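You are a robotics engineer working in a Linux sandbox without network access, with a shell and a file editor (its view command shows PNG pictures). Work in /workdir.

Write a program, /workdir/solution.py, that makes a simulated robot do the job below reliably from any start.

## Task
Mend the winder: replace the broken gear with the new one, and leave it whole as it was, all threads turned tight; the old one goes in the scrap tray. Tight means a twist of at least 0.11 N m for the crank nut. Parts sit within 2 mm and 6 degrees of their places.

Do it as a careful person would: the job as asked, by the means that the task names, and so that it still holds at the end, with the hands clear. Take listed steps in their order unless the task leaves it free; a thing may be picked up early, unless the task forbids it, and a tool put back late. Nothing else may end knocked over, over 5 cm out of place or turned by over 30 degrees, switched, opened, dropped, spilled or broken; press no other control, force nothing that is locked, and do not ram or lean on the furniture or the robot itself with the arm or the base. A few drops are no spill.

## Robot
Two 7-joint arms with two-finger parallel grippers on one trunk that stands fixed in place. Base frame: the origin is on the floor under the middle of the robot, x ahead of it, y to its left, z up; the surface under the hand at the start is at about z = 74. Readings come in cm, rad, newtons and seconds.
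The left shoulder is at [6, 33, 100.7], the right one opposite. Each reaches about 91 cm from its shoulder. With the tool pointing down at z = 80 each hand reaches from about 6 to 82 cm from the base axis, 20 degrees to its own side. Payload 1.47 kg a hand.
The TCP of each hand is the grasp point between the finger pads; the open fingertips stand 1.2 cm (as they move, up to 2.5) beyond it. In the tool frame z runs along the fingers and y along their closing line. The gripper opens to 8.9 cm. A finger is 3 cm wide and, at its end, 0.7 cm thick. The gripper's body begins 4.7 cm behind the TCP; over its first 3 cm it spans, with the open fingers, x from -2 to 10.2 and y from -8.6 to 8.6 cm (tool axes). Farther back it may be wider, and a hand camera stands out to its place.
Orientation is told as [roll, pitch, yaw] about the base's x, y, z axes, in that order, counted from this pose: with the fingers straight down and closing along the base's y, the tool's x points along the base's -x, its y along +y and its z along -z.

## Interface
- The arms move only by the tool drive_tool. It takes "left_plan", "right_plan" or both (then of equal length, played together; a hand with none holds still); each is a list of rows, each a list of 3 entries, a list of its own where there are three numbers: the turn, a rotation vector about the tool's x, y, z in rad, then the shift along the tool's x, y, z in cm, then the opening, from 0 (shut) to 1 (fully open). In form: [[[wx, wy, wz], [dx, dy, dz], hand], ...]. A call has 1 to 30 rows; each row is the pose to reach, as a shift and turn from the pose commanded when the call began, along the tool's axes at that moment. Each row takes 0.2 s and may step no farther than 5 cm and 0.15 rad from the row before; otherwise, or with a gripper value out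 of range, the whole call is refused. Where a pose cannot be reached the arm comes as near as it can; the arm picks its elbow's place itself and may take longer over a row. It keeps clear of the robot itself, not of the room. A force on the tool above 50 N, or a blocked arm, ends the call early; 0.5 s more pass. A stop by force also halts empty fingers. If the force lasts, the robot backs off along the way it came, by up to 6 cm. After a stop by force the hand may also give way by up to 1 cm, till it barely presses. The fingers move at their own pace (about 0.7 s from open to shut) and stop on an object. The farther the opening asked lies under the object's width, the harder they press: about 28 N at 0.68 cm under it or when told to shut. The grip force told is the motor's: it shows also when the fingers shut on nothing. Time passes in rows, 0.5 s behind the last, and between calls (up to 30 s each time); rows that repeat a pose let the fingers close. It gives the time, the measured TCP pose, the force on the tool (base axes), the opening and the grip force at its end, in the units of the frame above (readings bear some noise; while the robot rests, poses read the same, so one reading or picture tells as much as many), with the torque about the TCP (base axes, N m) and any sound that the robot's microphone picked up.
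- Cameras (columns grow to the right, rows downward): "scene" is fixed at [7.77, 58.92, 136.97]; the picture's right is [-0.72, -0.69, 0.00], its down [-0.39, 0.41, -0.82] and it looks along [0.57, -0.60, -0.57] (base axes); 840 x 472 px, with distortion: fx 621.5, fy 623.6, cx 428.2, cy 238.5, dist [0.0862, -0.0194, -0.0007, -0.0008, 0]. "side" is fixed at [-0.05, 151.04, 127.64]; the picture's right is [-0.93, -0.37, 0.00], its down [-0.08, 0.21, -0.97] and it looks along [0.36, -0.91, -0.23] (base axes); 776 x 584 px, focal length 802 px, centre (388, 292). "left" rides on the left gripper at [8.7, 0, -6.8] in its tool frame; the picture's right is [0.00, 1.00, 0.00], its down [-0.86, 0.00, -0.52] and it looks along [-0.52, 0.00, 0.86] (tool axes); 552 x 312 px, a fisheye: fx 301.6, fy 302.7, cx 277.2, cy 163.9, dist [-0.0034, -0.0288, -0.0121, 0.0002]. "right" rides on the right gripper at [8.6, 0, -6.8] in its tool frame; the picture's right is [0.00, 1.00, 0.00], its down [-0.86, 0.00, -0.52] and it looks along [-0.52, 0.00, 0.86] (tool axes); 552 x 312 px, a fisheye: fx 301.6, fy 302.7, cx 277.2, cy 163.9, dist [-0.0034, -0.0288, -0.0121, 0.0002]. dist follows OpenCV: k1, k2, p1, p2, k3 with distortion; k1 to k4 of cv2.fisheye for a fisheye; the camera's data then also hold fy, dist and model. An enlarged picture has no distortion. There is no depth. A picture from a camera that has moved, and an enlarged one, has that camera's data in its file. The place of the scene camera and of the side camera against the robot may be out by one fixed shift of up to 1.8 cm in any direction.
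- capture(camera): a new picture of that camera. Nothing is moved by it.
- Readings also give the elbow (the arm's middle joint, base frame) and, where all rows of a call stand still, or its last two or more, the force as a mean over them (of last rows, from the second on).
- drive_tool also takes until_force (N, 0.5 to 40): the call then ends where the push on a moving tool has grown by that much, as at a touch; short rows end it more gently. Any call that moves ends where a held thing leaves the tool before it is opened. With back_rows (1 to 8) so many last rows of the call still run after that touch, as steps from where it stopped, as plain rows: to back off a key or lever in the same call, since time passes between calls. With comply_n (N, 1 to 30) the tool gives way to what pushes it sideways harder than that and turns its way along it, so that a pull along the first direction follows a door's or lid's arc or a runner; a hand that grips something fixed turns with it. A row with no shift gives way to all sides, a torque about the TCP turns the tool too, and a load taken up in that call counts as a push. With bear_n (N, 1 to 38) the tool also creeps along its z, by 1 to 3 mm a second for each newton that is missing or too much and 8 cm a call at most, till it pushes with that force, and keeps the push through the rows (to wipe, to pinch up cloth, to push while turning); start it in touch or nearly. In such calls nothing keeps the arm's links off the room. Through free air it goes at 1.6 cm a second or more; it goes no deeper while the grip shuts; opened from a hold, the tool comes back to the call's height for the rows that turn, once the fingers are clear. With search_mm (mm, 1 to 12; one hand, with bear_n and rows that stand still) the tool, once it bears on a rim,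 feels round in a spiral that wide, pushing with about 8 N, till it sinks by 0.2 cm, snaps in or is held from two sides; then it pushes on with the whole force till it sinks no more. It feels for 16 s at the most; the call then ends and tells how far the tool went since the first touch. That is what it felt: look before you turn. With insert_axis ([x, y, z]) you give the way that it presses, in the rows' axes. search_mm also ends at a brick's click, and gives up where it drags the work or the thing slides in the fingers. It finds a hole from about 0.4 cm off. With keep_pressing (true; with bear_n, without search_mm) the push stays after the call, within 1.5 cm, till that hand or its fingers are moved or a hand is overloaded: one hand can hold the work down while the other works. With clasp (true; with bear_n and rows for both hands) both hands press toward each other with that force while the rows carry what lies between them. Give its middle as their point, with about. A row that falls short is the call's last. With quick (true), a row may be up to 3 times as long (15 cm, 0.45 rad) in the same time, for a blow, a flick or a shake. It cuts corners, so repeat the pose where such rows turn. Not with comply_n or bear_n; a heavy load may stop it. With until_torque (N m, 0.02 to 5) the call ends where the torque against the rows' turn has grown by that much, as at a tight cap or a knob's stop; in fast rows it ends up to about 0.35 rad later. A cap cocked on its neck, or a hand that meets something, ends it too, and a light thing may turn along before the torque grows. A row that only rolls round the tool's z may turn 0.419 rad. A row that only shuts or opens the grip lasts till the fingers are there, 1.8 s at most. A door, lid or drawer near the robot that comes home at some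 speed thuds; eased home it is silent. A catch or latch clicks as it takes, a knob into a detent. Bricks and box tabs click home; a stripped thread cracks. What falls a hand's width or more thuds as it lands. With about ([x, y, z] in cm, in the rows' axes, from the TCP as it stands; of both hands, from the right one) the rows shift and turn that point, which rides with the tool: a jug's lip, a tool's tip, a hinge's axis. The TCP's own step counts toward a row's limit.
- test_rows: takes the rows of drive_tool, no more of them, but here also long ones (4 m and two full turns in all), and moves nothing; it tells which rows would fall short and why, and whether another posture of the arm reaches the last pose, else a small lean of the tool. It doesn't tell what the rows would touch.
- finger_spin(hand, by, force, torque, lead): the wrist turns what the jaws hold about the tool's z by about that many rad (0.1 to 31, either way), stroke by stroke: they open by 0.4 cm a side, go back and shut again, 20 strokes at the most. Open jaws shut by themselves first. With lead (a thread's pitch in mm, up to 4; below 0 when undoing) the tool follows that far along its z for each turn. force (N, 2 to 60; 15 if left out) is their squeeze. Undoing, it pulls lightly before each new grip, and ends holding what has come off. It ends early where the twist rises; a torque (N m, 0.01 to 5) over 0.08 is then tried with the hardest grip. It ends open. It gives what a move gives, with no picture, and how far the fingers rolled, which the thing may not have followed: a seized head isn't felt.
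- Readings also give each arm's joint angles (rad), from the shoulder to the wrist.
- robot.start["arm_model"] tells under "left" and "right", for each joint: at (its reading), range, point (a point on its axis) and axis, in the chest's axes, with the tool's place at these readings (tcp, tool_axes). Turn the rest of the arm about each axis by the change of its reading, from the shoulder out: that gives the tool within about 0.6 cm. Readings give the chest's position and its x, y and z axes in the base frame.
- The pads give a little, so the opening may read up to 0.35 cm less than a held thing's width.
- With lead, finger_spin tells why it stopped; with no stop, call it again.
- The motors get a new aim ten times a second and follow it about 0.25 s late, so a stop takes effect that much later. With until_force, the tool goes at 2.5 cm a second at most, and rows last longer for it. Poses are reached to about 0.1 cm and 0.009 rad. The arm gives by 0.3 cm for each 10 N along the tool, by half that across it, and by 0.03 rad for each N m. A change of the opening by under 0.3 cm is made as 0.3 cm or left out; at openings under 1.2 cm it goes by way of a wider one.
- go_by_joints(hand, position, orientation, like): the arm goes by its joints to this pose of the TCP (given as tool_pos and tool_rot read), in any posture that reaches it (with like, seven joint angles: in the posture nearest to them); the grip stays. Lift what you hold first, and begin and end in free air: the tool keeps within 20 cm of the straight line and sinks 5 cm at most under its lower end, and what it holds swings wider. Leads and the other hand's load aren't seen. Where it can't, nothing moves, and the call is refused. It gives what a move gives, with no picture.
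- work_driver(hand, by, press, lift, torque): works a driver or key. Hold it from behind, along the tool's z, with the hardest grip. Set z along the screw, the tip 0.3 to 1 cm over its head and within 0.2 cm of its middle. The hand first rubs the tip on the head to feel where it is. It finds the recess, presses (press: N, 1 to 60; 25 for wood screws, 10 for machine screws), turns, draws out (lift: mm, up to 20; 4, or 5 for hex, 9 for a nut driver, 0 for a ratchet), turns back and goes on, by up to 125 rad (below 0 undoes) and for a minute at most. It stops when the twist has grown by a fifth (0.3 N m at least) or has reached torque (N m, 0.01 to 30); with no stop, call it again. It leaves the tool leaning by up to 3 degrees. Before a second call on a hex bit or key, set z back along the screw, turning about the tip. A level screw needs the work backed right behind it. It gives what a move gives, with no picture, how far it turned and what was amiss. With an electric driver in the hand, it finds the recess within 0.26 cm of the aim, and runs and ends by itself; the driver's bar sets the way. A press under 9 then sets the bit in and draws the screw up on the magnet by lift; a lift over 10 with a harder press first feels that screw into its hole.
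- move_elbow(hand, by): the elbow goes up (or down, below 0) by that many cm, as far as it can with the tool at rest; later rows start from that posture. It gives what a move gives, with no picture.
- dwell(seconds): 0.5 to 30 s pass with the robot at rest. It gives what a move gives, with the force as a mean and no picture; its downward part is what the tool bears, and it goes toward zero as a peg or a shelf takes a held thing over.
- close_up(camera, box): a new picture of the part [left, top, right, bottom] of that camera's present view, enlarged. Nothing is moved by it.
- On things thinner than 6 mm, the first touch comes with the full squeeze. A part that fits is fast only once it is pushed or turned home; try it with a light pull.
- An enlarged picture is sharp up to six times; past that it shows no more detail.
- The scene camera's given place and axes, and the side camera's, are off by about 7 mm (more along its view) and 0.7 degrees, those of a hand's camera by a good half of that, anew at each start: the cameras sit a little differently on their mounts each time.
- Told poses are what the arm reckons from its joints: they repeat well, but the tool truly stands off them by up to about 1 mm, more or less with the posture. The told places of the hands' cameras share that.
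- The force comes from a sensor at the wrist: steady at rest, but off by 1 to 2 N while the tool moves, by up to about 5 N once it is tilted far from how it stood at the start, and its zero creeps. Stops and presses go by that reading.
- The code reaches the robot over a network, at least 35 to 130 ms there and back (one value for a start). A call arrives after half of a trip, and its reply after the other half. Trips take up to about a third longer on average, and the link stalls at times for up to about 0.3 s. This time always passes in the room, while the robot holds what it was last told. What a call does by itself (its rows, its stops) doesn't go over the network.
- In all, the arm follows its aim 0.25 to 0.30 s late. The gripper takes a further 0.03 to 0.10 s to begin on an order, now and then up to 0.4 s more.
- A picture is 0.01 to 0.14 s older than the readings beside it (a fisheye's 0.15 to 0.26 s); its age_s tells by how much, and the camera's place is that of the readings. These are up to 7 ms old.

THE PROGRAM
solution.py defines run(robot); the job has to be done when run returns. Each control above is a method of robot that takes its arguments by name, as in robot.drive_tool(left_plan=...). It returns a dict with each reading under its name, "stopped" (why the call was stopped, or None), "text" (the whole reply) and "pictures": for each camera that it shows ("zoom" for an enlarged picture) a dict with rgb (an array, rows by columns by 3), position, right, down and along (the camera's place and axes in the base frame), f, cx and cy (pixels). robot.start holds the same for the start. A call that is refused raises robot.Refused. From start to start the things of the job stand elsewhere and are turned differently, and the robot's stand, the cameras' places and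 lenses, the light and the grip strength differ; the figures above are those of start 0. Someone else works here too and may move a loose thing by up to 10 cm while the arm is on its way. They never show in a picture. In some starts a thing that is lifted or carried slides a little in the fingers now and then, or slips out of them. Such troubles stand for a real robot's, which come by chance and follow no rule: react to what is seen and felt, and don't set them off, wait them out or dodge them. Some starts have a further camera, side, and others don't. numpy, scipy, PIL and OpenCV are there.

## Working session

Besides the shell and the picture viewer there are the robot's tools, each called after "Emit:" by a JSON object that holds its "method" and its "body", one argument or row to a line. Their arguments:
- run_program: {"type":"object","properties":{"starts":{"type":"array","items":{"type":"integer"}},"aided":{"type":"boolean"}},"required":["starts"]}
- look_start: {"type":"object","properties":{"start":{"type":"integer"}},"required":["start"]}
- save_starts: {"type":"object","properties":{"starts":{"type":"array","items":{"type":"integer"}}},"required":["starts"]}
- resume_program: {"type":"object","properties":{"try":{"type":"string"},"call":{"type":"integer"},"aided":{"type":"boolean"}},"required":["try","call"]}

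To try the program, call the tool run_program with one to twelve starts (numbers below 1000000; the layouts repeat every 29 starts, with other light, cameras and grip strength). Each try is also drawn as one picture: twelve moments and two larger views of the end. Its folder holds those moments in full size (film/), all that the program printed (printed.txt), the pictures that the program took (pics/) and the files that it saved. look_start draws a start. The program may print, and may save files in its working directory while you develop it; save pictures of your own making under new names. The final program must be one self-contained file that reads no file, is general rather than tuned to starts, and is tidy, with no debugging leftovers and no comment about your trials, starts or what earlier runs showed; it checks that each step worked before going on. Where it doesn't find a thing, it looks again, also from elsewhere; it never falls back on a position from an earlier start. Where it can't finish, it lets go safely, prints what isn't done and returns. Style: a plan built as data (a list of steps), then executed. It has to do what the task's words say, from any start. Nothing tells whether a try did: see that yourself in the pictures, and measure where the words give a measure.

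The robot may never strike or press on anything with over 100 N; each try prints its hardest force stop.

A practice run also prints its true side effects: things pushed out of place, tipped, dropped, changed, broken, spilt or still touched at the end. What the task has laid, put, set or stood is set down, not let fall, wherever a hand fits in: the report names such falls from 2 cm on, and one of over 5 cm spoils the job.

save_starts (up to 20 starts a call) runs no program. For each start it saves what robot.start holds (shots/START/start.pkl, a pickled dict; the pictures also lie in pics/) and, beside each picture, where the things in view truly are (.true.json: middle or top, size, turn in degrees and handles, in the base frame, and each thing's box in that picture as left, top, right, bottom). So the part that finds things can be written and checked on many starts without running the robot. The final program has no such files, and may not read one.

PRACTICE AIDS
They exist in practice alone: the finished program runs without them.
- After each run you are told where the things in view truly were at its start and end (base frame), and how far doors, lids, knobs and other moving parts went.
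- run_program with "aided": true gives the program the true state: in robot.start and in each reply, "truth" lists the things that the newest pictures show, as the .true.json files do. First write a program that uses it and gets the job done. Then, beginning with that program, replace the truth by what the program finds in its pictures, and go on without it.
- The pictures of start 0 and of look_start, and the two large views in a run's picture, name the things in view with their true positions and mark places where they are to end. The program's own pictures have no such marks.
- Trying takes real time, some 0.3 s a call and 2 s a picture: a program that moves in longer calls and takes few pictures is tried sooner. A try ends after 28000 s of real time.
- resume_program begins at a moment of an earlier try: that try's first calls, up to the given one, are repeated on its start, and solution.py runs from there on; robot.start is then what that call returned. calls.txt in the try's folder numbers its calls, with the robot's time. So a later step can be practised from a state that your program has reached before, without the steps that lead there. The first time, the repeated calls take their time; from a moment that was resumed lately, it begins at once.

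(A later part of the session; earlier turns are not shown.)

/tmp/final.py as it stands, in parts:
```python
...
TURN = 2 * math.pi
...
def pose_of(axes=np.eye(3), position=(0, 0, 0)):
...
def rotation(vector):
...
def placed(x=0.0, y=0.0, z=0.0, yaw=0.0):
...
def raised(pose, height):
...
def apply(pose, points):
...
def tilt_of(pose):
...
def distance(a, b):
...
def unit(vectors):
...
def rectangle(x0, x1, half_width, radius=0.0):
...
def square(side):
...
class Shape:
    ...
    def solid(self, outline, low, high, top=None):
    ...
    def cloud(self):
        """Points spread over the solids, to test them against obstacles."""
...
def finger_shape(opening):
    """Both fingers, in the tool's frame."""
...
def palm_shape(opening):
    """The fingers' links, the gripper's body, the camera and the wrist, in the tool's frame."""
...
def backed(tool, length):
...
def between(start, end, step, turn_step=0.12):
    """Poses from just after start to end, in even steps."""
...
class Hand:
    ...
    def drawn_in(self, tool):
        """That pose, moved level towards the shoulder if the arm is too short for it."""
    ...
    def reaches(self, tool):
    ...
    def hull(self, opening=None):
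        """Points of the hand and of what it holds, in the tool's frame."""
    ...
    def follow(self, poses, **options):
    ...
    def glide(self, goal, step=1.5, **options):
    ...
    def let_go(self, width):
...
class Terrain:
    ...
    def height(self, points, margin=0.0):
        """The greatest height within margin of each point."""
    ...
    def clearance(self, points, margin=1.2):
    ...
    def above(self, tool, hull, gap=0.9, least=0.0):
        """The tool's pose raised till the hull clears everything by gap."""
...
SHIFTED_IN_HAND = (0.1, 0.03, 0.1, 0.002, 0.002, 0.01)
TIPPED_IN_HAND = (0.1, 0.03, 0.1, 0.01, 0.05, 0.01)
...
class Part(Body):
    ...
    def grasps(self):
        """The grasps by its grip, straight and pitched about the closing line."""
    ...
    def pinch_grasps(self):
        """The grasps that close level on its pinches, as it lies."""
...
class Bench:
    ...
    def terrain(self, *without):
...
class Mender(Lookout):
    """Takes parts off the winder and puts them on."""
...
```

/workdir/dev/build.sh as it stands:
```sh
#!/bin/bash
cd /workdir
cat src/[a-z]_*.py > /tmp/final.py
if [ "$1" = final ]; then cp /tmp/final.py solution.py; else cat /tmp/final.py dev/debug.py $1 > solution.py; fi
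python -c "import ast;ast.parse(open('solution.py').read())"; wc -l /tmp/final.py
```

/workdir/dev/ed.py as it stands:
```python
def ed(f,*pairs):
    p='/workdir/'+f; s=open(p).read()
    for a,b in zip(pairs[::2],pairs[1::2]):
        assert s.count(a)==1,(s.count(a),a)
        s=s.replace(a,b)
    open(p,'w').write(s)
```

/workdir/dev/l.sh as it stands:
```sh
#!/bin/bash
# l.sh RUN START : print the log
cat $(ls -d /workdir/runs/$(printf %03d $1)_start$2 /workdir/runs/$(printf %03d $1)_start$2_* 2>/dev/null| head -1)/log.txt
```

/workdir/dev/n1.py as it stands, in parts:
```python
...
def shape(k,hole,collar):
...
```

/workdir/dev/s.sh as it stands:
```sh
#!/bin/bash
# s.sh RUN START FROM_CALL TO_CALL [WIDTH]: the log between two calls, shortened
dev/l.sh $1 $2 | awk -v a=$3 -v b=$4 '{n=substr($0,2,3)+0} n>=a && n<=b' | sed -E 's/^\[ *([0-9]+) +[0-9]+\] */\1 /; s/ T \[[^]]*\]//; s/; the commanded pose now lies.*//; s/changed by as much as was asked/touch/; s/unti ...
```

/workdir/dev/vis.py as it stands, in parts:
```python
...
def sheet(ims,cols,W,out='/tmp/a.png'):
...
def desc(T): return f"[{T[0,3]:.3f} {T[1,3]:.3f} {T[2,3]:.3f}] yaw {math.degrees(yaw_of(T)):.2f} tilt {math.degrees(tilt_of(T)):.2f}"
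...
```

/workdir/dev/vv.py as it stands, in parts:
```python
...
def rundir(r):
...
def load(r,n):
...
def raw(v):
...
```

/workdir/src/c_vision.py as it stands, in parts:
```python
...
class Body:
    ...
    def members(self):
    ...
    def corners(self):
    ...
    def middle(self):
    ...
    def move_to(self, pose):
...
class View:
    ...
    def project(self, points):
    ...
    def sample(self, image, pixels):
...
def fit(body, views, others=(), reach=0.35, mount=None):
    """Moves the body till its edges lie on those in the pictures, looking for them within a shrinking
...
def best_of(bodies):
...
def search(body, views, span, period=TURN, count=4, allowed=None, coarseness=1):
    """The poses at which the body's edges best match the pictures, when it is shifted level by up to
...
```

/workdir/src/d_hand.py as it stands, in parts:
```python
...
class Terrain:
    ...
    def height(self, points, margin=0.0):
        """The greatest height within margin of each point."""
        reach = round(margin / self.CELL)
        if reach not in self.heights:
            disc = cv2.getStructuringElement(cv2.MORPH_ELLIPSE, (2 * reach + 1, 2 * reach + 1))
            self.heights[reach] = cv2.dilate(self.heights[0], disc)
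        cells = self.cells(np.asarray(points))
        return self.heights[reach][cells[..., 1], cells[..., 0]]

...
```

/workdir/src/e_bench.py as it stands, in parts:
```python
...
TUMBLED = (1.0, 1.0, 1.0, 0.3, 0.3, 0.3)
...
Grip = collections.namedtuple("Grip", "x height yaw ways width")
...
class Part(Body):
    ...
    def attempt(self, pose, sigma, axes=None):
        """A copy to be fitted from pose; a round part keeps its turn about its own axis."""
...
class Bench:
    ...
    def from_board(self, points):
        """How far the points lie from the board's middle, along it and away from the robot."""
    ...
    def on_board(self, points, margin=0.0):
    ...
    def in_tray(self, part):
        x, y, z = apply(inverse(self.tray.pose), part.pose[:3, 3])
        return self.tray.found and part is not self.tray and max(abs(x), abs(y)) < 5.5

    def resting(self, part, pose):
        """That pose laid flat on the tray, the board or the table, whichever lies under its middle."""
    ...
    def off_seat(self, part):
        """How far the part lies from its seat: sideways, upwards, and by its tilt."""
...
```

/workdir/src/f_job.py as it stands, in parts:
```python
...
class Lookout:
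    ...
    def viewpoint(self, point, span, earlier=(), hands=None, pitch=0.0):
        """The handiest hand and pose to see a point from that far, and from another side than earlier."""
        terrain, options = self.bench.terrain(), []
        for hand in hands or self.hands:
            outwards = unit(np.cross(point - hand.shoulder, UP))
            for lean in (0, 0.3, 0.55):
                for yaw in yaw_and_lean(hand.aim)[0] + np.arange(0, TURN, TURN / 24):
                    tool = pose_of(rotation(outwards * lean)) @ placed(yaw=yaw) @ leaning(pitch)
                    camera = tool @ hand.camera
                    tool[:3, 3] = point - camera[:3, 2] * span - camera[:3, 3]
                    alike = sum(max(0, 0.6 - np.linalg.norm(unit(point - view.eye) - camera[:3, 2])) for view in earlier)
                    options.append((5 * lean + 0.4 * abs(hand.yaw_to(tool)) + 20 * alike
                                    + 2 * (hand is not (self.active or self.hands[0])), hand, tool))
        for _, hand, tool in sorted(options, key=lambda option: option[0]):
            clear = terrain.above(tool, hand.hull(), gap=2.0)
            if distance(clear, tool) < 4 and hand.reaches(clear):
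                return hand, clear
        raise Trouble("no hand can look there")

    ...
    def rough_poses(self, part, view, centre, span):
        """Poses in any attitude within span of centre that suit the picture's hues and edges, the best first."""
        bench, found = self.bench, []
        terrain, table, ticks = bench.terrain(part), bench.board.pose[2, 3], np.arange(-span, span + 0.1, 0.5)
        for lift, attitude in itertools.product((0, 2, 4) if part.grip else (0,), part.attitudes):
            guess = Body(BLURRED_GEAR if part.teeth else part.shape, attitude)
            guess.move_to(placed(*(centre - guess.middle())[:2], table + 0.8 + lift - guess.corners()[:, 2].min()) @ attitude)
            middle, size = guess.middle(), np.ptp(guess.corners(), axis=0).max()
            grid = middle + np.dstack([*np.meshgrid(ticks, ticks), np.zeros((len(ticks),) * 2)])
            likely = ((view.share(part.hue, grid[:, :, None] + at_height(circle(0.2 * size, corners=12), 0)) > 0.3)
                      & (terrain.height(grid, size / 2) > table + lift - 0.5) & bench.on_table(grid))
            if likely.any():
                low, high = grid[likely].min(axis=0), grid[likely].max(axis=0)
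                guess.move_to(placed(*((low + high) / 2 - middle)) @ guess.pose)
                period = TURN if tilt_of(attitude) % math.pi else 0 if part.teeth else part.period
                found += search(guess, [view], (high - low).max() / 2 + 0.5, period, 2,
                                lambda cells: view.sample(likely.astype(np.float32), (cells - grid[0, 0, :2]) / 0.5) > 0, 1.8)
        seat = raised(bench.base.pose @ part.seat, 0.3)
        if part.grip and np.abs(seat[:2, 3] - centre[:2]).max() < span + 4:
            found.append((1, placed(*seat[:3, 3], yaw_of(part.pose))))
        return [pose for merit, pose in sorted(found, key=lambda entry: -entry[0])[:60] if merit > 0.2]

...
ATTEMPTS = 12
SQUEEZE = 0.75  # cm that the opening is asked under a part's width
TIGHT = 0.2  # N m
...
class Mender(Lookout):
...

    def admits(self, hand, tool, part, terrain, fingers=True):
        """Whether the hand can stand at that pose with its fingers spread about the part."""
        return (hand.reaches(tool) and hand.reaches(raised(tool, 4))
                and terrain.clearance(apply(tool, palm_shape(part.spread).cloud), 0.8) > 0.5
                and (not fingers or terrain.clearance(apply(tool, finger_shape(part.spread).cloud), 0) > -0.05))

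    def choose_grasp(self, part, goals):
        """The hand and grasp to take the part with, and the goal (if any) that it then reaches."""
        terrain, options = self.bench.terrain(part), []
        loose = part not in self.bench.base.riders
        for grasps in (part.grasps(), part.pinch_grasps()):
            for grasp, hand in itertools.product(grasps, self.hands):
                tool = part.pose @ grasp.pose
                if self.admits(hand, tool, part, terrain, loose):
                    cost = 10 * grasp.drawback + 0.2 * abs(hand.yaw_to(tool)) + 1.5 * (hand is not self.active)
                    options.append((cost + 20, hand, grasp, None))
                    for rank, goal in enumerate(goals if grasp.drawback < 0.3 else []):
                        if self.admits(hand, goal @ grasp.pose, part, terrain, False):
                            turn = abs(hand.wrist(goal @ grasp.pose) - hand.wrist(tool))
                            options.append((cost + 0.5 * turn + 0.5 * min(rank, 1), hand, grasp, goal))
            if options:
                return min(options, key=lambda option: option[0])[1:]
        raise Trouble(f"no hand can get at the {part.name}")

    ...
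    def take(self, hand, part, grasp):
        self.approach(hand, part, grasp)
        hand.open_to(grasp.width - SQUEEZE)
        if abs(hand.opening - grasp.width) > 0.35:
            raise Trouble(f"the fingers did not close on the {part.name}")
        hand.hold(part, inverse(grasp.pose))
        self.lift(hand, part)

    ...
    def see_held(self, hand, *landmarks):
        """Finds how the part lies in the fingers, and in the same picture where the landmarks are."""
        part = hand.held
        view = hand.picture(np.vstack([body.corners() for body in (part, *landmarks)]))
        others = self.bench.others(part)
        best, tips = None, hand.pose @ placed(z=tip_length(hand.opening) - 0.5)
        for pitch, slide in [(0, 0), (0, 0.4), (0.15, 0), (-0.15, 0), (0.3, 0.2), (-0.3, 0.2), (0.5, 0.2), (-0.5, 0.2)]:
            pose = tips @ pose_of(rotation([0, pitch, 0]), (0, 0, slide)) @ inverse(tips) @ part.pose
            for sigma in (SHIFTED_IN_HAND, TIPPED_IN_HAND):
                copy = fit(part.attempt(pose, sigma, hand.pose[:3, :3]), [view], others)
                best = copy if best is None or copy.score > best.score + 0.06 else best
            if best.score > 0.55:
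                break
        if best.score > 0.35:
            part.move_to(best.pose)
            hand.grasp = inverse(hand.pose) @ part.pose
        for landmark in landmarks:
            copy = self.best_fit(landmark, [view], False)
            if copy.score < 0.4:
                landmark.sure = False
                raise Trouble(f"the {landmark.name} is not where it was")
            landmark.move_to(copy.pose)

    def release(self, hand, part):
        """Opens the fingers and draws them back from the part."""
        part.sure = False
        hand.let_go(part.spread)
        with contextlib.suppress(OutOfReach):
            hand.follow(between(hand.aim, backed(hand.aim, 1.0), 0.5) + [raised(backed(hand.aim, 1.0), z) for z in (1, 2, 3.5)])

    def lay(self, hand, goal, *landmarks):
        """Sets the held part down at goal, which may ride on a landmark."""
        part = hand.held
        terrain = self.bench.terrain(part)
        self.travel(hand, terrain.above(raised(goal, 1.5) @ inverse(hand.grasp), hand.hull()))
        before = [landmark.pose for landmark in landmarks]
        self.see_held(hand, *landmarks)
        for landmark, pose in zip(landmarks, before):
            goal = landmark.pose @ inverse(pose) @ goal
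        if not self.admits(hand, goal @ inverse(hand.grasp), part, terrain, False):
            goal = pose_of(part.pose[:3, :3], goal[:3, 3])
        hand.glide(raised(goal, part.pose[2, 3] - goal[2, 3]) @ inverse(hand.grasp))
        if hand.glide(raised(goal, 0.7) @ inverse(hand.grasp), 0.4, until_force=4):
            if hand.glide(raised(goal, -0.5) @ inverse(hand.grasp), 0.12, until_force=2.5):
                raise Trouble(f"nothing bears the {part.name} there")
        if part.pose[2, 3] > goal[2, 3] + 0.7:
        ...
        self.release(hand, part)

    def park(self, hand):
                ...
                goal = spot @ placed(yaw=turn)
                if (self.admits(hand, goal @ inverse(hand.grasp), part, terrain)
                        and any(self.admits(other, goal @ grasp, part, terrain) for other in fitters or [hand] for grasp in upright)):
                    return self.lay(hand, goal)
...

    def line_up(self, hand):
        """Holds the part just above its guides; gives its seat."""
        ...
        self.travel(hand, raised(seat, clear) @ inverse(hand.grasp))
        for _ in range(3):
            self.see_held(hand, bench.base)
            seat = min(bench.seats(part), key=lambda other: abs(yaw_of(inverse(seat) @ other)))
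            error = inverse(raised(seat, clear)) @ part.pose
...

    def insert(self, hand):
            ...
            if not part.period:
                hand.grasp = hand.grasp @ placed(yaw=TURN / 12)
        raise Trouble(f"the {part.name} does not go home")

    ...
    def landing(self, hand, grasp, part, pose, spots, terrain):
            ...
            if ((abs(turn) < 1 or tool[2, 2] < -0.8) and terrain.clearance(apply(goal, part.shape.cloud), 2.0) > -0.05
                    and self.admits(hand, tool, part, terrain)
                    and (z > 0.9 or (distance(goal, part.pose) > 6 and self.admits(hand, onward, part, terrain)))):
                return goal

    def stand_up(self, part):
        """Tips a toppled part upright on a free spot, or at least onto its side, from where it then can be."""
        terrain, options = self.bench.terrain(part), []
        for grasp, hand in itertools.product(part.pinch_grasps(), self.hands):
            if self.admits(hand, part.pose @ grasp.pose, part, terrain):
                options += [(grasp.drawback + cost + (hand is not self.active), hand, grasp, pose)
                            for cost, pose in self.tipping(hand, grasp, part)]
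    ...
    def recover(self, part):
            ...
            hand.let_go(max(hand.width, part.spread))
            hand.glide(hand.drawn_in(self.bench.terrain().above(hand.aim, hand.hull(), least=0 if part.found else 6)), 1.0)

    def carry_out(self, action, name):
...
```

```bash
cd /workdir; dev/s.sh 32 111 228 256 175 | grep "fit in see_held"; python - <<'E'
exec(open('/workdir/dev/vv.py').read().split("if __name__")[0])
d=rundir('32.111')
sheet([raw(load('32.111',54)),cv2.imread(d+'/o053_see_held.jpg'),cv2.imread(d+'/o054_see_held.jpg')],3,520)
E
```

```text
229 fit in see_held v[53] score 0.27 n251 [56.71 13.57 80.93] y-97.2 t0.2
229 fit in see_held v[53] score 0.36 n250 [56.64 13.57 80.82] y-97.2 t1.0
229 fit in see_held v[53] score 0.48 n264 [56.55 13.61 80.38] y-97.2 t0.3
229 fit in see_held v[53] score 0.51 n265 [56.61 13.58 80.39] y-97.2 t1.6
229 fit in see_held v[53] score 0.27 n250 [57.21 13.18 81.06] y-97.2 t8.8
229 fit in see_held v[53] score 0.30 n252 [57.24 13.15 81.00] y-97.2 t11.1
229 fit in see_held v[53] score 0.16 n250 [55.83 14.22 81.05] y-97.2 t8.4
229 fit in see_held v[53] score 0.26 n249 [55.80 14.21 80.98] y-97.2 t7.2
229 fit in see_held v[53] score 0.20 n265 [57.87 12.67 81.06] y-97.2 t17.4
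229 fit in see_held v[53] score 0.22 n261 [57.95 12.61 81.09] y-97.3 t19.4
229 fit in see_held v[53] score 0.22 n268 [55.23 14.65 81.05] y-97.2 t17.0
229 fit in see_held v[53] score 0.22 n269 [55.22 14.66 81.04] y-97.2 t17.0
229 fit in see_held v[53] score 0.14 n271 [58.79 11.95 81.60] y-97.3 t28.8
229 fit in see_held v[53] score 0.13 n281 [58.79 11.97 81.57] y-97.3 t30.7
229 fit in see_held v[53] score 0.23 n296 [54.41 15.32 81.61] y-97.2 t28.5
229 fit in see_held v[53] score 0.22 n299 [54.41 15.29 81.58] y-97.3 t28.1
232 fit in see_held v[54] score 0.52 n272 [56.45 13.50 80.62] y-97.2 t0.1
232 fit in see_held v[54] score 0.63 n271 [56.46 13.49 80.58] y-97.2 t3.2
235 fit in see_held v[55] score 0.58 n272 [56.47 13.54 80.79] y-97.5 t0.4
235 fit in see_held v[55] score 0.59 n273 [56.47 13.53 80.75] y-97.5 t0.9
244 fit in see_held v[56] score 0.32 n260 [56.43 13.58 80.74] y-96.8 t0.2
244 fit in see_held v[56] score 0.35 n256 [56.41 13.66 80.78] y-96.8 t2.4
244 fit in see_held v[56] score 0.29 n271 [56.47 13.53 80.43] y-96.8 t0.2
244 fit in see_held v[56] score 0.31 n270 [56.48 13.52 80.43] y-96.8 t0.6
244 fit in see_held v[56] score 0.34 n268 [56.84 12.75 80.73] y-96.8 t8.4
244 fit in see_held v[56] score 0.37 n266 [56.89 12.66 80.79] y-96.8 t10.0
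244 fit in see_held v[56] score 0.20 n245 [56.03 14.62 80.99] y-96.8 t8.8
244 fit in see_held v[56] score 0.26 n248 [56.07 14.56 80.92] y-96.8 t8.0
244 fit in see_held v[56] score 0.16 n265 [57.25 11.79 80.76] y-96.8 t17.0
244 fit in see_held v[56] score 0.17 n264 [57.24 11.80 80.76] y-96.8 t16.9
244 fit in see_held v[56] score 0.22 n253 [55.67 15.57 81.10] y-96.7 t17.4
244 fit in see_held v[56] score 0.22 n255 [55.70 15.48 81.02] y-96.8 t16.5
244 fit in see_held v[56] score 0.12 n275 [57.77 10.61 81.24] y-96.8 t28.4
244 fit in see_held v[56] score 0.13 n275 [57.76 10.60 81.25] y-96.8 t28.7
244 fit in see_held v[56] score 0.20 n286 [55.23 16.46 81.43] y-96.7 t28.9
244 fit in see_held v[56] score 0.25 n294 [55.21 16.53 81.56] y-96.7 t30.6
253 fit in see_held v[57] score 0.34 n265 [56.48 13.51 80.68] y-96.4 t0.3
253 fit in see_held v[57] score 0.33 n263 [56.50 13.54 80.68] y-96.4 t1.1
253 fit in see_held v[57] score 0.67 n284 [56.47 13.33 80.20] y-96.4 t0.3
253 fit in see_held v[57] score 0.70 n283 [56.47 13.37 80.19] y-96.4 t1.0
256 fit in see_held v[58] score 0.68 n285 [56.47 13.59 80.78] y-96.9 t0.2
256 fit in see_held v[58] score 0.69 n284 [56.47 13.63 80.77] y-96.9 t0.9
```

View /tmp/a.png

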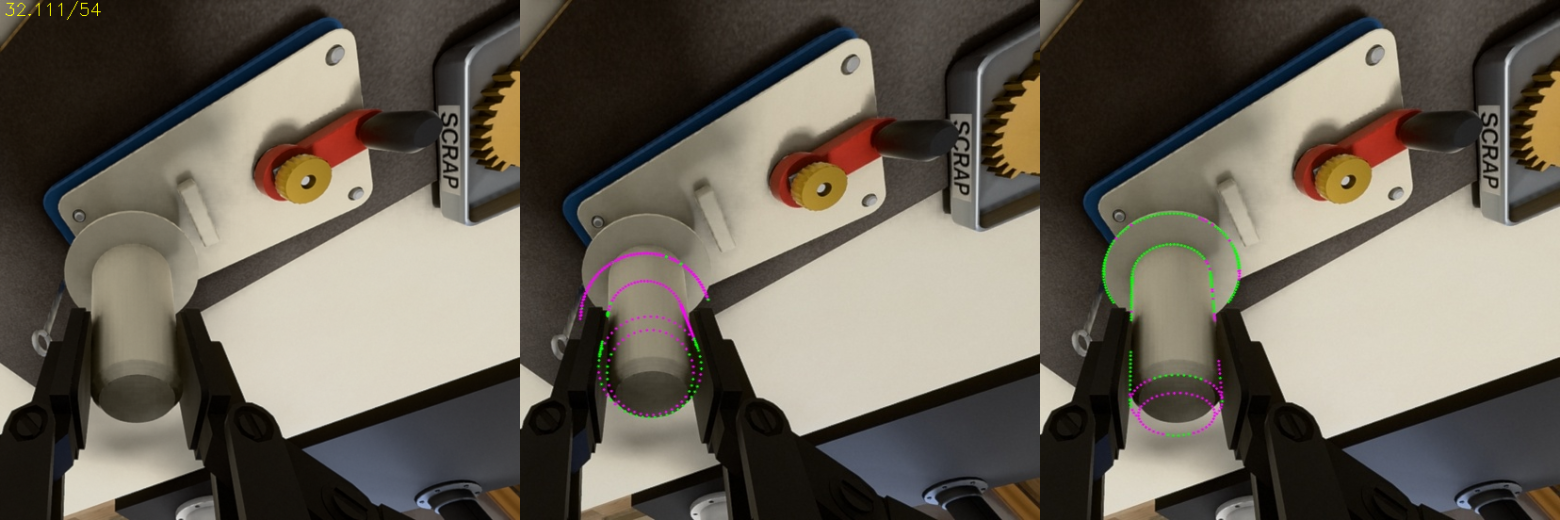

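```bash
cd /workdir; python - <<'E'
exec(open('dev/ed.py').read())
ed('src/f_job.py','''        for pitch, slide in [(0, 0), (0, 0.4), (0.15, 0), (-0.15, 0), (0.3, 0.2), (-0.3, 0.2), (0.5, 0.2), (-0.5, 0.2)]:
            pose = tips @ pose_of(rotation([0, pitch, 0]), (0, 0, slide)) @ inverse(tips) @ part.pose
            for sigma in (SHIFTED_IN_HAND, TIPPED_IN_HAND):
                copy''','''        for pitch in (0, 0.15, -0.15, 0.3, -0.3, 0.5, -0.5):
            for sigma, slide in itertools.product((SHIFTED_IN_HAND, TIPPED_IN_HAND), (0, 0.4, 0.8, 1.2)):
                pose = tips @ pose_of(rotation([0, pitch, 0]), (0, 0, slide)) @ inverse(tips) @ part.pose
                copy''','''        for _ in range(3):
            self.line_up(hand)
''','''        for next_turn in (1, -2, 1):
            self.line_up(hand)
''','''hand.grasp @ placed(yaw=TURN / 12)''','''hand.grasp @ placed(yaw=next_turn * TURN / 12)''')
E
cat dev/mv.py; python dev/mv.py 26 27 28 29 32 2>&1 | tail -30
```

```text
import pickle,glob,sys,numpy as np
for d in sorted(sum((glob.glob(f'/workdir/runs/{int(r):03d}_*') for r in sys.argv[1:]),[])):
    last={}
    for f in sorted(glob.glob(d+'/v*.pkl')):
        v=pickle.load(open(f,'rb'))
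        for n,k in (('winder base','winder'),('scrap tray','scrap tray'),('new gear','new gear'),('winding cone','cone'),('gear guard','guard'),('winder crank','crank'),('crank nut','nut'),('winder parts board',None)):
            t=v['truth'].get(n)
            if not t: continue
            c=np.array(t['centre']); bel=v['parts'][k][0][:3,3].round(1).tolist() if k else 0; found=v['parts'][k][1] if k else 1
            if n in last and np.linalg.norm(c-last[n][0])>1.5 and found and last[n][2] and np.linalg.norm(np.subtract(bel,last[n][1]))<0.5 and last[n][3]: print(d[-11:],f[-7:-4],n,last[n][0],c,t['tilt'])
            ok=k is None or np.linalg.norm((c-bel)[:2])<5.3
            last[n]=(c,bel,found,ok)
026_start17 061 winding cone [51.4 16.4 78.7] [51.1 21.6 78.7] 0
028_start23 045 gear guard [39.2 24.1 74.9] [40.1 29.5 74.9] 0
028_start24 091 winding cone [39.8  8.  78.7] [30.9  8.9 76.7] 106
028_start28 027 gear guard [60.3 18.2 76.6] [60.3 24.2 75.7] 0
029_start30 033 crank nut [53.2 23.2 75.5] [53.8 30.4 75.5] 180
029_start36 046 winder crank [50.7 -1.7 76.9] [48.5 -2.  76.9] 0
029_start40 071 winder crank [66.6  7.5 76.9] [62.4  3.9 76.9] 0
029_start43 031 winder crank [65.5  6.1 76.9] [65.7  4.5 76.9] 0
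```

```bash
cd /workdir; for r in "29 30" "29 43"; do set -- $r; echo "== $r"; dev/l.sh $1 $2 | grep -E "TROUBLE|DROP|did not close" ; done; dev/l.sh 29 33 | grep -E "TROUBLE|DROP|= nut" | cut -c1-140| uniq | tail -22
```

```text
== 29 30
[ 44   134]    FORCED DROP cone 11
[ 44   134]    TROUBLE the cone slipped out of the left hand
[ 68   378]    FORCED DROP nut 22
[ 68   378]    TROUBLE the nut slipped out of the left hand
[115   482]   TROUBLE the fingers did not close on the nut
[178   623]    TROUBLE the right arm fell short
[277   820]    FORCED DROP new gear 19
[277   820]    TROUBLE the new gear slipped out of the right hand
== 29 43
[119   434]    FORCED DROP new gear 0
[119   434]    TROUBLE the new gear slipped out of the left hand
[136   476]    FORCED DROP new gear 7
[136   476]    TROUBLE the new gear slipped out of the left hand
[244   836]    FORCED DROP cone 5
[244   836]    TROUBLE the cone slipped out of the left hand
[261   872]    FORCED DROP cone 3
[261   872]    TROUBLE the cone slipped out of the left hand
[119   482]   TROUBLE no hand can stand the nut up
[126   503]   = nut [64.32 8.46 79.16] y134.9 t90.5 seat [ 3.09 -0.98  1.58] | err [ 0.03 -0.06 -0.15] dyaw 1.9 tilt 90
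[126   503]  = nut [64.32 8.46 79.16] y134.9 t90.5 seat [ 3.09 -0.98  1.58] | err [ 0.03 -0.06 -0.15] dyaw 1.9 tilt 90
[126   503]   TROUBLE no hand can stand the nut up
[133   522]   = nut [64.32 8.49 79.07] y134.3 t90.7 seat [ 3.11 -1.07  1.58] | err [ 0.04 -0.04 -0.23] dyaw 1.3 tilt 90
[133   522]  = nut [64.32 8.49 79.07] y134.3 t90.7 seat [ 3.11 -1.07  1.58] | err [ 0.04 -0.04 -0.23] dyaw 1.3 tilt 90
[133   522]   TROUBLE no hand can stand the nut up
[140   543]   = nut [64.31 8.47 79.16] y135.2 t90.3 seat [ 3.09 -0.98  1.57] | err [ 0.02 -0.05 -0.14] dyaw 2.2 tilt 90
[140   543]  = nut [64.31 8.47 79.16] y135.2 t90.3 seat [ 3.09 -0.98  1.57] | err [ 0.02 -0.05 -0.14] dyaw 2.2 tilt 90
[140   543]   TROUBLE no hand can stand the nut up
[147   563]   = nut [64.29 8.50 79.13] y133.6 t90.4 seat [ 3.11 -1.01  1.58] | err [-0.   -0.02 -0.18] dyaw 0.6 tilt 90
[147   563]  = nut [64.29 8.50 79.13] y133.6 t90.4 seat [ 3.11 -1.01  1.58] | err [-0.   -0.02 -0.18] dyaw 0.6 tilt 90
[147   563]   TROUBLE no hand can stand the nut up
[154   581]   = nut [64.31 8.48 79.15] y133.2 t90.3 seat [ 3.1  -0.99  1.58] | err [ 0.02 -0.04 -0.15] dyaw 0.2 tilt 90
[154   581]  = nut [64.31 8.48 79.15] y133.2 t90.3 seat [ 3.1  -0.99  1.58] | err [ 0.02 -0.04 -0.15] dyaw 0.2 tilt 90
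[154   581]   TROUBLE no hand can stand the nut up
[161   600]   = nut [64.32 8.48 79.17] y136.4 t90.2 seat [ 3.11 -0.97  1.57] | err [ 0.03 -0.03 -0.13] dyaw 3.4 tilt 90
[161   600]  = nut [64.32 8.48 79.17] y136.4 t90.2 seat [ 3.11 -0.97  1.57] | err [ 0.03 -0.03 -0.13] dyaw 3.4 tilt 90
[161   600]   TROUBLE no hand can stand the nut up
[168   617]   = nut [64.31 8.47 79.15] y133.3 t90.2 seat [ 3.1  -0.99  1.57] | err [ 0.02 -0.05 -0.16] dyaw 0.3 tilt 90
[168   617]  = nut [64.31 8.47 79.15] y133.3 t90.2 seat [ 3.1  -0.99  1.57] | err [ 0.02 -0.05 -0.16] dyaw 0.3 tilt 90
[168   617]   TROUBLE no hand can stand the nut up
```

```bash
cd /workdir; cat > dev/q1.py <<'E'
exec(open('/workdir/dev/vv.py').read().split("if __name__")[0])
class R: pass
r=R(); r.start=pickle.load(open('shots/4/start.pkl','rb'))
fs=sorted(glob.glob(rundir('29.33')+'/v*.pkl')); v=load('29.33',int(fs[-1][-7:-4]))
M=Mender(r); M.bench=v.bench; M.active=M.hands[0]; part=v.bench.parts['nut']; terrain=M.bench.terrain(part)
print(desc(part.pose), apply(inverse(M.bench.base.pose),part.pose[:3,3]), (inverse(M.bench.base.pose)@part.pose)[:3,2])
n=0; rows=[]
for g,h in itertools.product(part.pinch_grasps(),M.hands):
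    tool=part.pose@g.pose
    rows.append((h.reaches(tool),terrain.clearance(apply(tool,palm_shape(part.spread).cloud),.8),terrain.clearance(apply(tool,finger_shape(part.spread).cloud),0),g.width,g.drawback))
rows=np.array(rows); print(len(rows)); ok=rows[(rows[:,0]>0)&(rows[:,1]>.5)]; print(ok[np.argsort(-ok[:,2])][:8])
sheet([raw(v)],1,600)
E
python dev/q1.py
```

```text
[64.374 8.499 79.307] yaw 127.36 tilt 80.06 [-2.39  2.04  4.52] [-0.39  0.91  0.17]
960
[[ 1.    1.87 -0.07  1.4   2.52]
 [ 1.    3.86 -0.25  1.4   2.36]
 [ 1.    3.16 -0.26  1.4   1.8 ]
 [ 1.    4.01 -0.26  1.4   3.8 ]
 [ 1.    5.27 -0.27  2.04  3.64]
 [ 1.    5.27 -0.27  2.04  3.64]
 [ 1.    4.31 -0.27  2.04  1.64]
 [ 1.    4.31 -0.27  2.04  1.64]]
```

View /tmp/a.png

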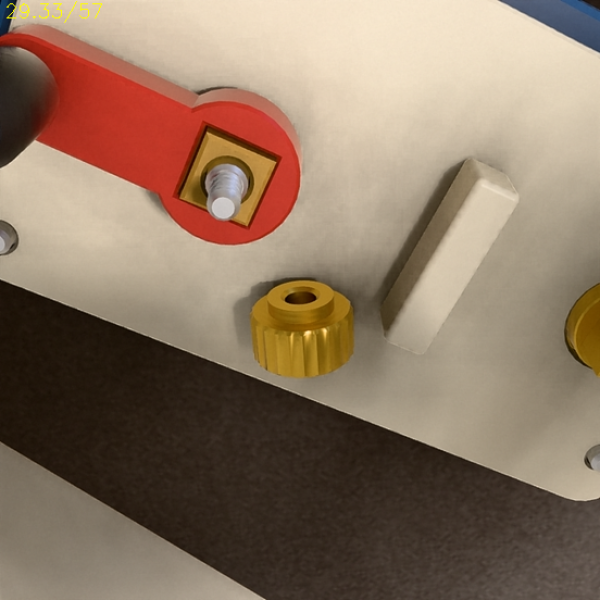

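```bash
cd /workdir; python - <<'E'
exec(open('dev/ed.py').read())
ed('src/d_hand.py','''        """The greatest height within margin of each point."""''','''        """The greatest height within margin of each point; with a margin below 0, the least."""''',
'''            disc = cv2.getStructuringElement(cv2.MORPH_ELLIPSE, (2 * reach + 1, 2 * reach + 1))
            self.heights[reach] = cv2.dilate(self.heights[0], disc)''','''            disc = cv2.getStructuringElement(cv2.MORPH_ELLIPSE, (2 * abs(reach) + 1,) * 2)
            self.heights[reach] = (cv2.dilate if reach > 0 else cv2.erode)(self.heights[0], disc)''')
ed('src/f_job.py','''    def admits(self, hand, tool, part, terrain, fingers=True):
        """Whether the hand can stand at that pose with its fingers spread about the part."""''','''    def admits(self, hand, tool, part, terrain, room=None):
        """Whether the hand can stand at that pose, with that much room (if asked) for its spread fingers."""''',
'''(not fingers or terrain.clearance(apply(tool, finger_shape(part.spread).cloud), 0) > -0.05))''','''(room is None or terrain.clearance(apply(tool, finger_shape(part.spread).cloud), room) > -0.05))''',
'''        for grasps in (part.grasps(), part.pinch_grasps()):
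            for grasp, hand in itertools.product(grasps, self.hands):''','''        for room, grasps in itertools.product(ROOMS, (part.grasps, part.pinch_grasps)):
            for grasp, hand in itertools.product(grasps(), self.hands):''',
'''self.admits(hand, tool, part, terrain, loose)''','''self.admits(hand, tool, part, terrain, room if loose else None)''',
'''self.admits(hand, goal @ grasp.pose, part, terrain, False)''','''self.admits(hand, goal @ grasp.pose, part, terrain)''',
'''self.admits(hand, goal @ inverse(hand.grasp), part, terrain, False)''','''self.admits(hand, goal @ inverse(hand.grasp), part, terrain)''',
'''                if (self.admits(hand, goal @ inverse(hand.grasp), part, terrain)
                        and any(self.admits(other, goal @ grasp, part, terrain) for''','''                if (self.admits(hand, goal @ inverse(hand.grasp), part, terrain, 0)
                        and any(self.admits(other, goal @ grasp, part, terrain, 0) for''',
'''                    and self.admits(hand, tool, part, terrain)
                    and (z > 0.9 or (distance(goal, part.pose) > 6 and self.admits(hand, onward, part, terrain)))):''','''                    and self.admits(hand, tool, part, terrain, 0)
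                    and (z > 0.9 or (distance(goal, part.pose) > 6 and self.admits(hand, onward, part, terrain, 0)))):''',
'''        for grasp, hand in itertools.product(part.pinch_grasps(), self.hands):
            if self.admits(hand, part.pose @ grasp.pose, part, terrain):
                options += [(grasp.drawback + cost + (hand is not self.active), hand, grasp, pose)''','''        for grasp, hand, room in itertools.product(part.pinch_grasps(), self.hands, ROOMS):
            if self.admits(hand, part.pose @ grasp.pose, part, terrain, room):
                options += [(grasp.drawback + cost + (hand is not self.active) - 200 * room, hand, grasp, pose)''',
'''SQUEEZE = 0.75''','''ROOMS = (0, -0.4)  # cm between the fingers and the coarse terrain: as a rule, and at a pinch
SQUEEZE = 0.75''')
E
grep -n "admits(" src/f_job.py | cut -c1-170; cat >> dev/q1.py <<'E'
M.take=lambda h,p,g: print('take',h.name,g.width,g.drawback,desc(p.pose@g.pose)); M.lay=lambda h,g: print('lay',desc(g))
t=time.time(); M.stand_up(part); print(time.time()-t)
E
python dev/q1.py | tail -3; python dev/p1.py 2>&1 | tail -5
```

```text
271:    def admits(self, hand, tool, part, terrain, room=None):
284:                if self.admits(hand, tool, part, terrain, room if loose else None):
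288:                        if self.admits(hand, goal @ grasp.pose, part, terrain):
375:        if not self.admits(hand, goal @ inverse(hand.grasp), part, terrain):
395:                if (self.admits(hand, goal @ inverse(hand.grasp), part, terrain, 0)
396:                        and any(self.admits(other, goal @ grasp, part, terrain, 0) for other in fitters or [hand] for grasp in upright)):
479:                    and self.admits(hand, tool, part, terrain, 0)
480:                    and (z > 0.9 or (distance(goal, part.pose) > 6 and self.admits(hand, onward, part, terrain, 0)))):
487:            if self.admits(hand, part.pose @ grasp.pose, part, terrain, room):
take left 1.4 1.1099999999999999 [65.033 8.777 81.323] yaw 128.29 tilt 174.27
lay [70.767 13.263 75.818] yaw 143.39 tilt 80.85
0.9900882244110107
24 cone lT18 nut lB11 crank lB11 guard lB21 | scrap l | new g r0* guard l0 crank l0 nut l0 cone l0 2s
25 cone lT14 nut lB11 crank lB11 guard lB22 | scrap r | new g r0 guard l0 crank l0 nut l0 cone l0 2s
26 cone lT19 nut lB11 crank lB18 guard lB23 | scrap l | new g r11 guard l0 crank l0 nut l0 cone l0 2s
27 cone lB13 nut lB12 crank lB10 guard lT23 | scrap l | new g r20 RELAY guard l0 crank l11 nut l0 cone l0* 2s
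28 cone lT18 nut lB10 crank lB36 guard lB20 | scrap l | new g r0* guard l0 crank l0 nut l0* cone l0 2s
```

```bash
cd /workdir; python - <<'E'
exec(open('dev/ed.py').read())
ed('src/f_job.py','''        if abs(hand.opening - grasp.width) > 0.35:
            raise''','''        if abs(hand.opening - grasp.width) > 0.35:
            part.found = False
            raise''')
E
awk 'length>120 {print FILENAME":"FNR": "length}' src/*.py | wc -l; awk 'length>120 {print FILENAME":"FNR": "$0}' src/*.py; python -m pyflakes --version; python -m black --version
```

```text
18
src/b_parts.py:158:             outline = rectangle(-half_width, half_width, (outer - inner) / 2) + (0, side * (opening + inner + outer) / 2)
src/b_parts.py:168:         link, knuckle = rectangle(-0.8, 0.8, 1.5) + (0, side * (outer - 1.5)), square(1.6) + (0, side * (opening / 2 + 1.5))
src/c_vision.py:34:         return np.vstack([apply(member.pose, corners) for member in self.members() for corners, _ in member.shape.solids])
src/c_vision.py:121:         colours = cv2.remap(cv2.blur(self.rgb, (3, 3)), self.project(points).reshape(-1, points.shape[-2], 2).astype(np.float32),
src/e_bench.py:82:                  spread=3.4, grip=Grip(3.1, 0.25, 0, 2, 1.76), pinches=[Pinch(3.9, 2.9, False, 1.5), Pinch(1.0, 0.6, True, 1.1)]),
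src/e_bench.py:84:                  spread=3.4, grip=Grip(0, 0.28, 0, 12, 2.04), pinches=[Pinch(0, 0.8, False, 2.04), Pinch(0, 0.7, True, 1.4)]),
src/e_bench.py:159:         heights = apply(inverse(self.base.pose @ part.seat) @ part.pose, part.shape.cloud)[:, 2] - part.shape.cloud[:, 2]
src/e_bench.py:176:                 cost = np.linalg.norm((place - self.base.middle())[:2]) + 12 * (not self.on_board(place)) + 3 * max(hurdle, 8)
src/e_bench.py:181:             if (terrain.height(points, 1.2).max() < table + lift + 0.1 and terrain.height(points, 2.8).max() < table + 0.9
src/f_job.py:45:                     alike = sum(max(0, 0.6 - np.linalg.norm(unit(point - view.eye) - camera[:3, 2])) for view in earlier)
src/f_job.py:139:             guess.move_to(placed(*(centre - guess.middle())[:2], table + 0.8 + lift - guess.corners()[:, 2].min()) @ attitude)
src/f_job.py:149:                                 lambda cells: view.sample(likely.astype(np.float32), (cells - grid[0, 0, :2]) / 0.5) > 0, 1.8)
src/f_job.py:170:             return best_of(fit(part.attempt(pose @ placed(yaw=k * TURN / part.teeth / 3), TUMBLED), views, others) for k in range(3))
src/f_job.py:212:                     if copy.score > 0.38 and copy.evidence > 25 and len(tried) < 2 and all(np.linalg.norm(copy.middle() - place) > 4 for place in tried):
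src/f_job.py:365:             hand.follow(between(hand.aim, backed(hand.aim, 1.0), 0.5) + [raised(backed(hand.aim, 1.0), z) for z in (1, 2, 3.5)])
src/f_job.py:397:                         and any(self.admits(other, goal @ grasp, part, terrain, 0) for other in fitters or [hand] for grasp in upright)):
src/f_job.py:519:         if bench.in_tray(part) and tilt_of(part.pose) < 0.06 and distance(part.pose, bench.resting(part, part.pose)) < 0.5:
src/f_job.py:648:             hand.glide(hand.drawn_in(self.bench.terrain().above(hand.aim, hand.hull(), least=0 if part.found else 6)), 1.0)
python3.13: No module named pyflakes
python3.13: No module named black
```

```bash
cd /workdir; python - <<'E'
exec(open('dev/ed.py').read())
ed('src/b_parts.py','''            outline = rectangle(-half_width, half_width, (outer - inner) / 2) + (0, side * (opening + inner + outer) / 2)
            shape.solid(outline, tip + back, tip + front)''','''            outline = rectangle(-half_width, half_width, (outer - inner) / 2)
            shape.solid(outline + (0, side * (opening + inner + outer) / 2), tip + back, tip + front)''',
'''        link, knuckle = rectangle(-0.8, 0.8, 1.5) + (0, side * (outer - 1.5)), square(1.6) + (0, side * (opening / 2 + 1.5))
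''','''        link = rectangle(-0.8, 0.8, 1.5) + (0, side * (outer - 1.5))
        knuckle = square(1.6) + (0, side * (opening / 2 + 1.5))
''')
ed('src/c_vision.py','''        return np.vstack([apply(member.pose, corners) for member in self.members() for corners, _ in member.shape.solids])''',
'''        return np.vstack([apply(body.pose, corners) for body in self.members() for corners, _ in body.shape.solids])''',
'''        colours = cv2.remap(cv2.blur(self.rgb, (3, 3)), self.project(points).reshape(-1, points.shape[-2], 2).astype(np.float32),
                            None, cv2.INTER_LINEAR)
''','''        pixels = self.project(points).reshape(-1, points.shape[-2], 2).astype(np.float32)
        colours = cv2.remap(cv2.blur(self.rgb, (3, 3)), pixels, None, cv2.INTER_LINEAR)
''')
ed('src/e_bench.py','''grip=Grip(3.1, 0.25, 0, 2, 1.76), pinches''','''grip=Grip(3.1, 0.25, 0, 2, 1.76),
                 pinches''','''grip=Grip(0, 0.28, 0, 12, 2.04), pinches''','''grip=Grip(0, 0.28, 0, 12, 2.04),
                 pinches''',
'''        heights = apply(inverse(self.base.pose @ part.seat) @ part.pose, part.shape.cloud)[:, 2] - part.shape.cloud[:, 2]
        return self.off_seat(part)[0] < 0.4 and np.abs(heights).max() < 0.55''','''        shifts = apply(inverse(self.base.pose @ part.seat) @ part.pose, part.shape.cloud) - part.shape.cloud
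        return self.off_seat(part)[0] < 0.4 and np.abs(shifts[:, 2]).max() < 0.55''',
'''                cost = np.linalg.norm((place - self.base.middle())[:2]) + 12 * (not self.on_board(place)) + 3 * max(hurdle, 8)
''','''                away = np.linalg.norm((place - self.base.middle())[:2])
                cost = away + 12 * (not self.on_board(place)) + 3 * max(hurdle, 8)
''','''            if (terrain.height(points, 1.2).max() < table + lift + 0.1 and terrain.height(points, 2.8).max() < table + 0.9
                    and self.from_board(points)[1].min() > -27):''','''            if (terrain.height(points, 1.2).max() < table + lift + 0.1
                    and terrain.height(points, 2.8).max() < table + 0.9 and self.from_board(points)[1].min() > -27):''',
'''        x, y, z = apply(inverse(self.tray.pose), part.pose[:3, 3])''','''        x, y, _ = apply(inverse(self.tray.pose), part.pose[:3, 3])''')
ed('src/f_job.py','''                    alike = sum(max(0, 0.6 - np.linalg.norm(unit(point - view.eye) - camera[:3, 2])) for view in earlier)
''','''                    alike = sum(max(0, 0.6 - np.linalg.norm(way - camera[:3, 2])) for way in ways)
''','''        terrain, options = self.bench.terrain(), []
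        for hand in hands or self.hands:''','''        terrain, ways, options = self.bench.terrain(), [unit(point - view.eye) for view in earlier], []
        for hand in hands or self.hands:''',
'''            guess.move_to(placed(*(centre - guess.middle())[:2], table + 0.8 + lift - guess.corners()[:, 2].min()) @ attitude)
''','''            height = table + 0.8 + lift - guess.corners()[:, 2].min()
            guess.move_to(placed(*(centre - guess.middle())[:2], height) @ attitude)
''','''                found += search(guess, [view], (high - low).max() / 2 + 0.5, period, 2,
                                lambda cells: view.sample(likely.astype(np.float32), (cells - grid[0, 0, :2]) / 0.5) > 0, 1.8)
''','''                found += search(guess, [view], (high - low).max() / 2 + 0.5, period, 2, lambda cells: (
                    view.sample(likely.astype(np.float32), (cells - grid[0, 0, :2]) / 0.5) > 0), 1.8)
''','''            return best_of(fit(part.attempt(pose @ placed(yaw=k * TURN / part.teeth / 3), TUMBLED), views, others) for k in range(3))
''','''            phases = [pose @ placed(yaw=k * TURN / part.teeth / 3) for k in range(3)]
            return best_of(fit(part.attempt(phase, TUMBLED), views, others) for phase in phases)
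''','''                    if copy.score > 0.38 and copy.evidence > 25 and len(tried) < 2 and all(np.linalg.norm(copy.middle() - place) > 4 for place in tried):
''','''                    new = len(tried) < 2 and all(np.linalg.norm(copy.middle() - place) > 4 for place in tried)
                    if new and copy.score > 0.38 and copy.evidence > 25:
''','''            hand.follow(between(hand.aim, backed(hand.aim, 1.0), 0.5) + [raised(backed(hand.aim, 1.0), z) for z in (1, 2, 3.5)])
''','''            hand.follow(between(hand.aim, back, 0.5) + [raised(back, height) for height in (1, 2, 3.5)])
''','''        hand.let_go(part.spread)
        with contextlib.suppress(OutOfReach):''','''        hand.let_go(part.spread)
        back = backed(hand.aim, 1.0)
        with contextlib.suppress(OutOfReach):''',
'''                        and any(self.admits(other, goal @ grasp, part, terrain, 0) for other in fitters or [hand] for grasp in upright)):''',
'''                        and any(self.admits(other, goal @ grasp, part, terrain, 0)
                                for other in fitters or [hand] for grasp in upright)):''',
'''        if bench.in_tray(part) and tilt_of(part.pose) < 0.06 and distance(part.pose, bench.resting(part, part.pose)) < 0.5:
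''','''        lies_flat = tilt_of(part.pose) < 0.06 and distance(part.pose, bench.resting(part, part.pose)) < 0.5
        if bench.in_tray(part) and lies_flat:
''','''            hand.glide(hand.drawn_in(self.bench.terrain().above(hand.aim, hand.hull(), least=0 if part.found else 6)), 1.0)
''','''            clear = self.bench.terrain().above(hand.aim, hand.hull(), least=0 if part.found else 6)
            hand.glide(hand.drawn_in(clear), 1.0)
''')
E
awk 'length>120 {print FILENAME":"FNR": "$0}' src/*.py; dev/build.sh
```

```text
1792 /tmp/final.py
```

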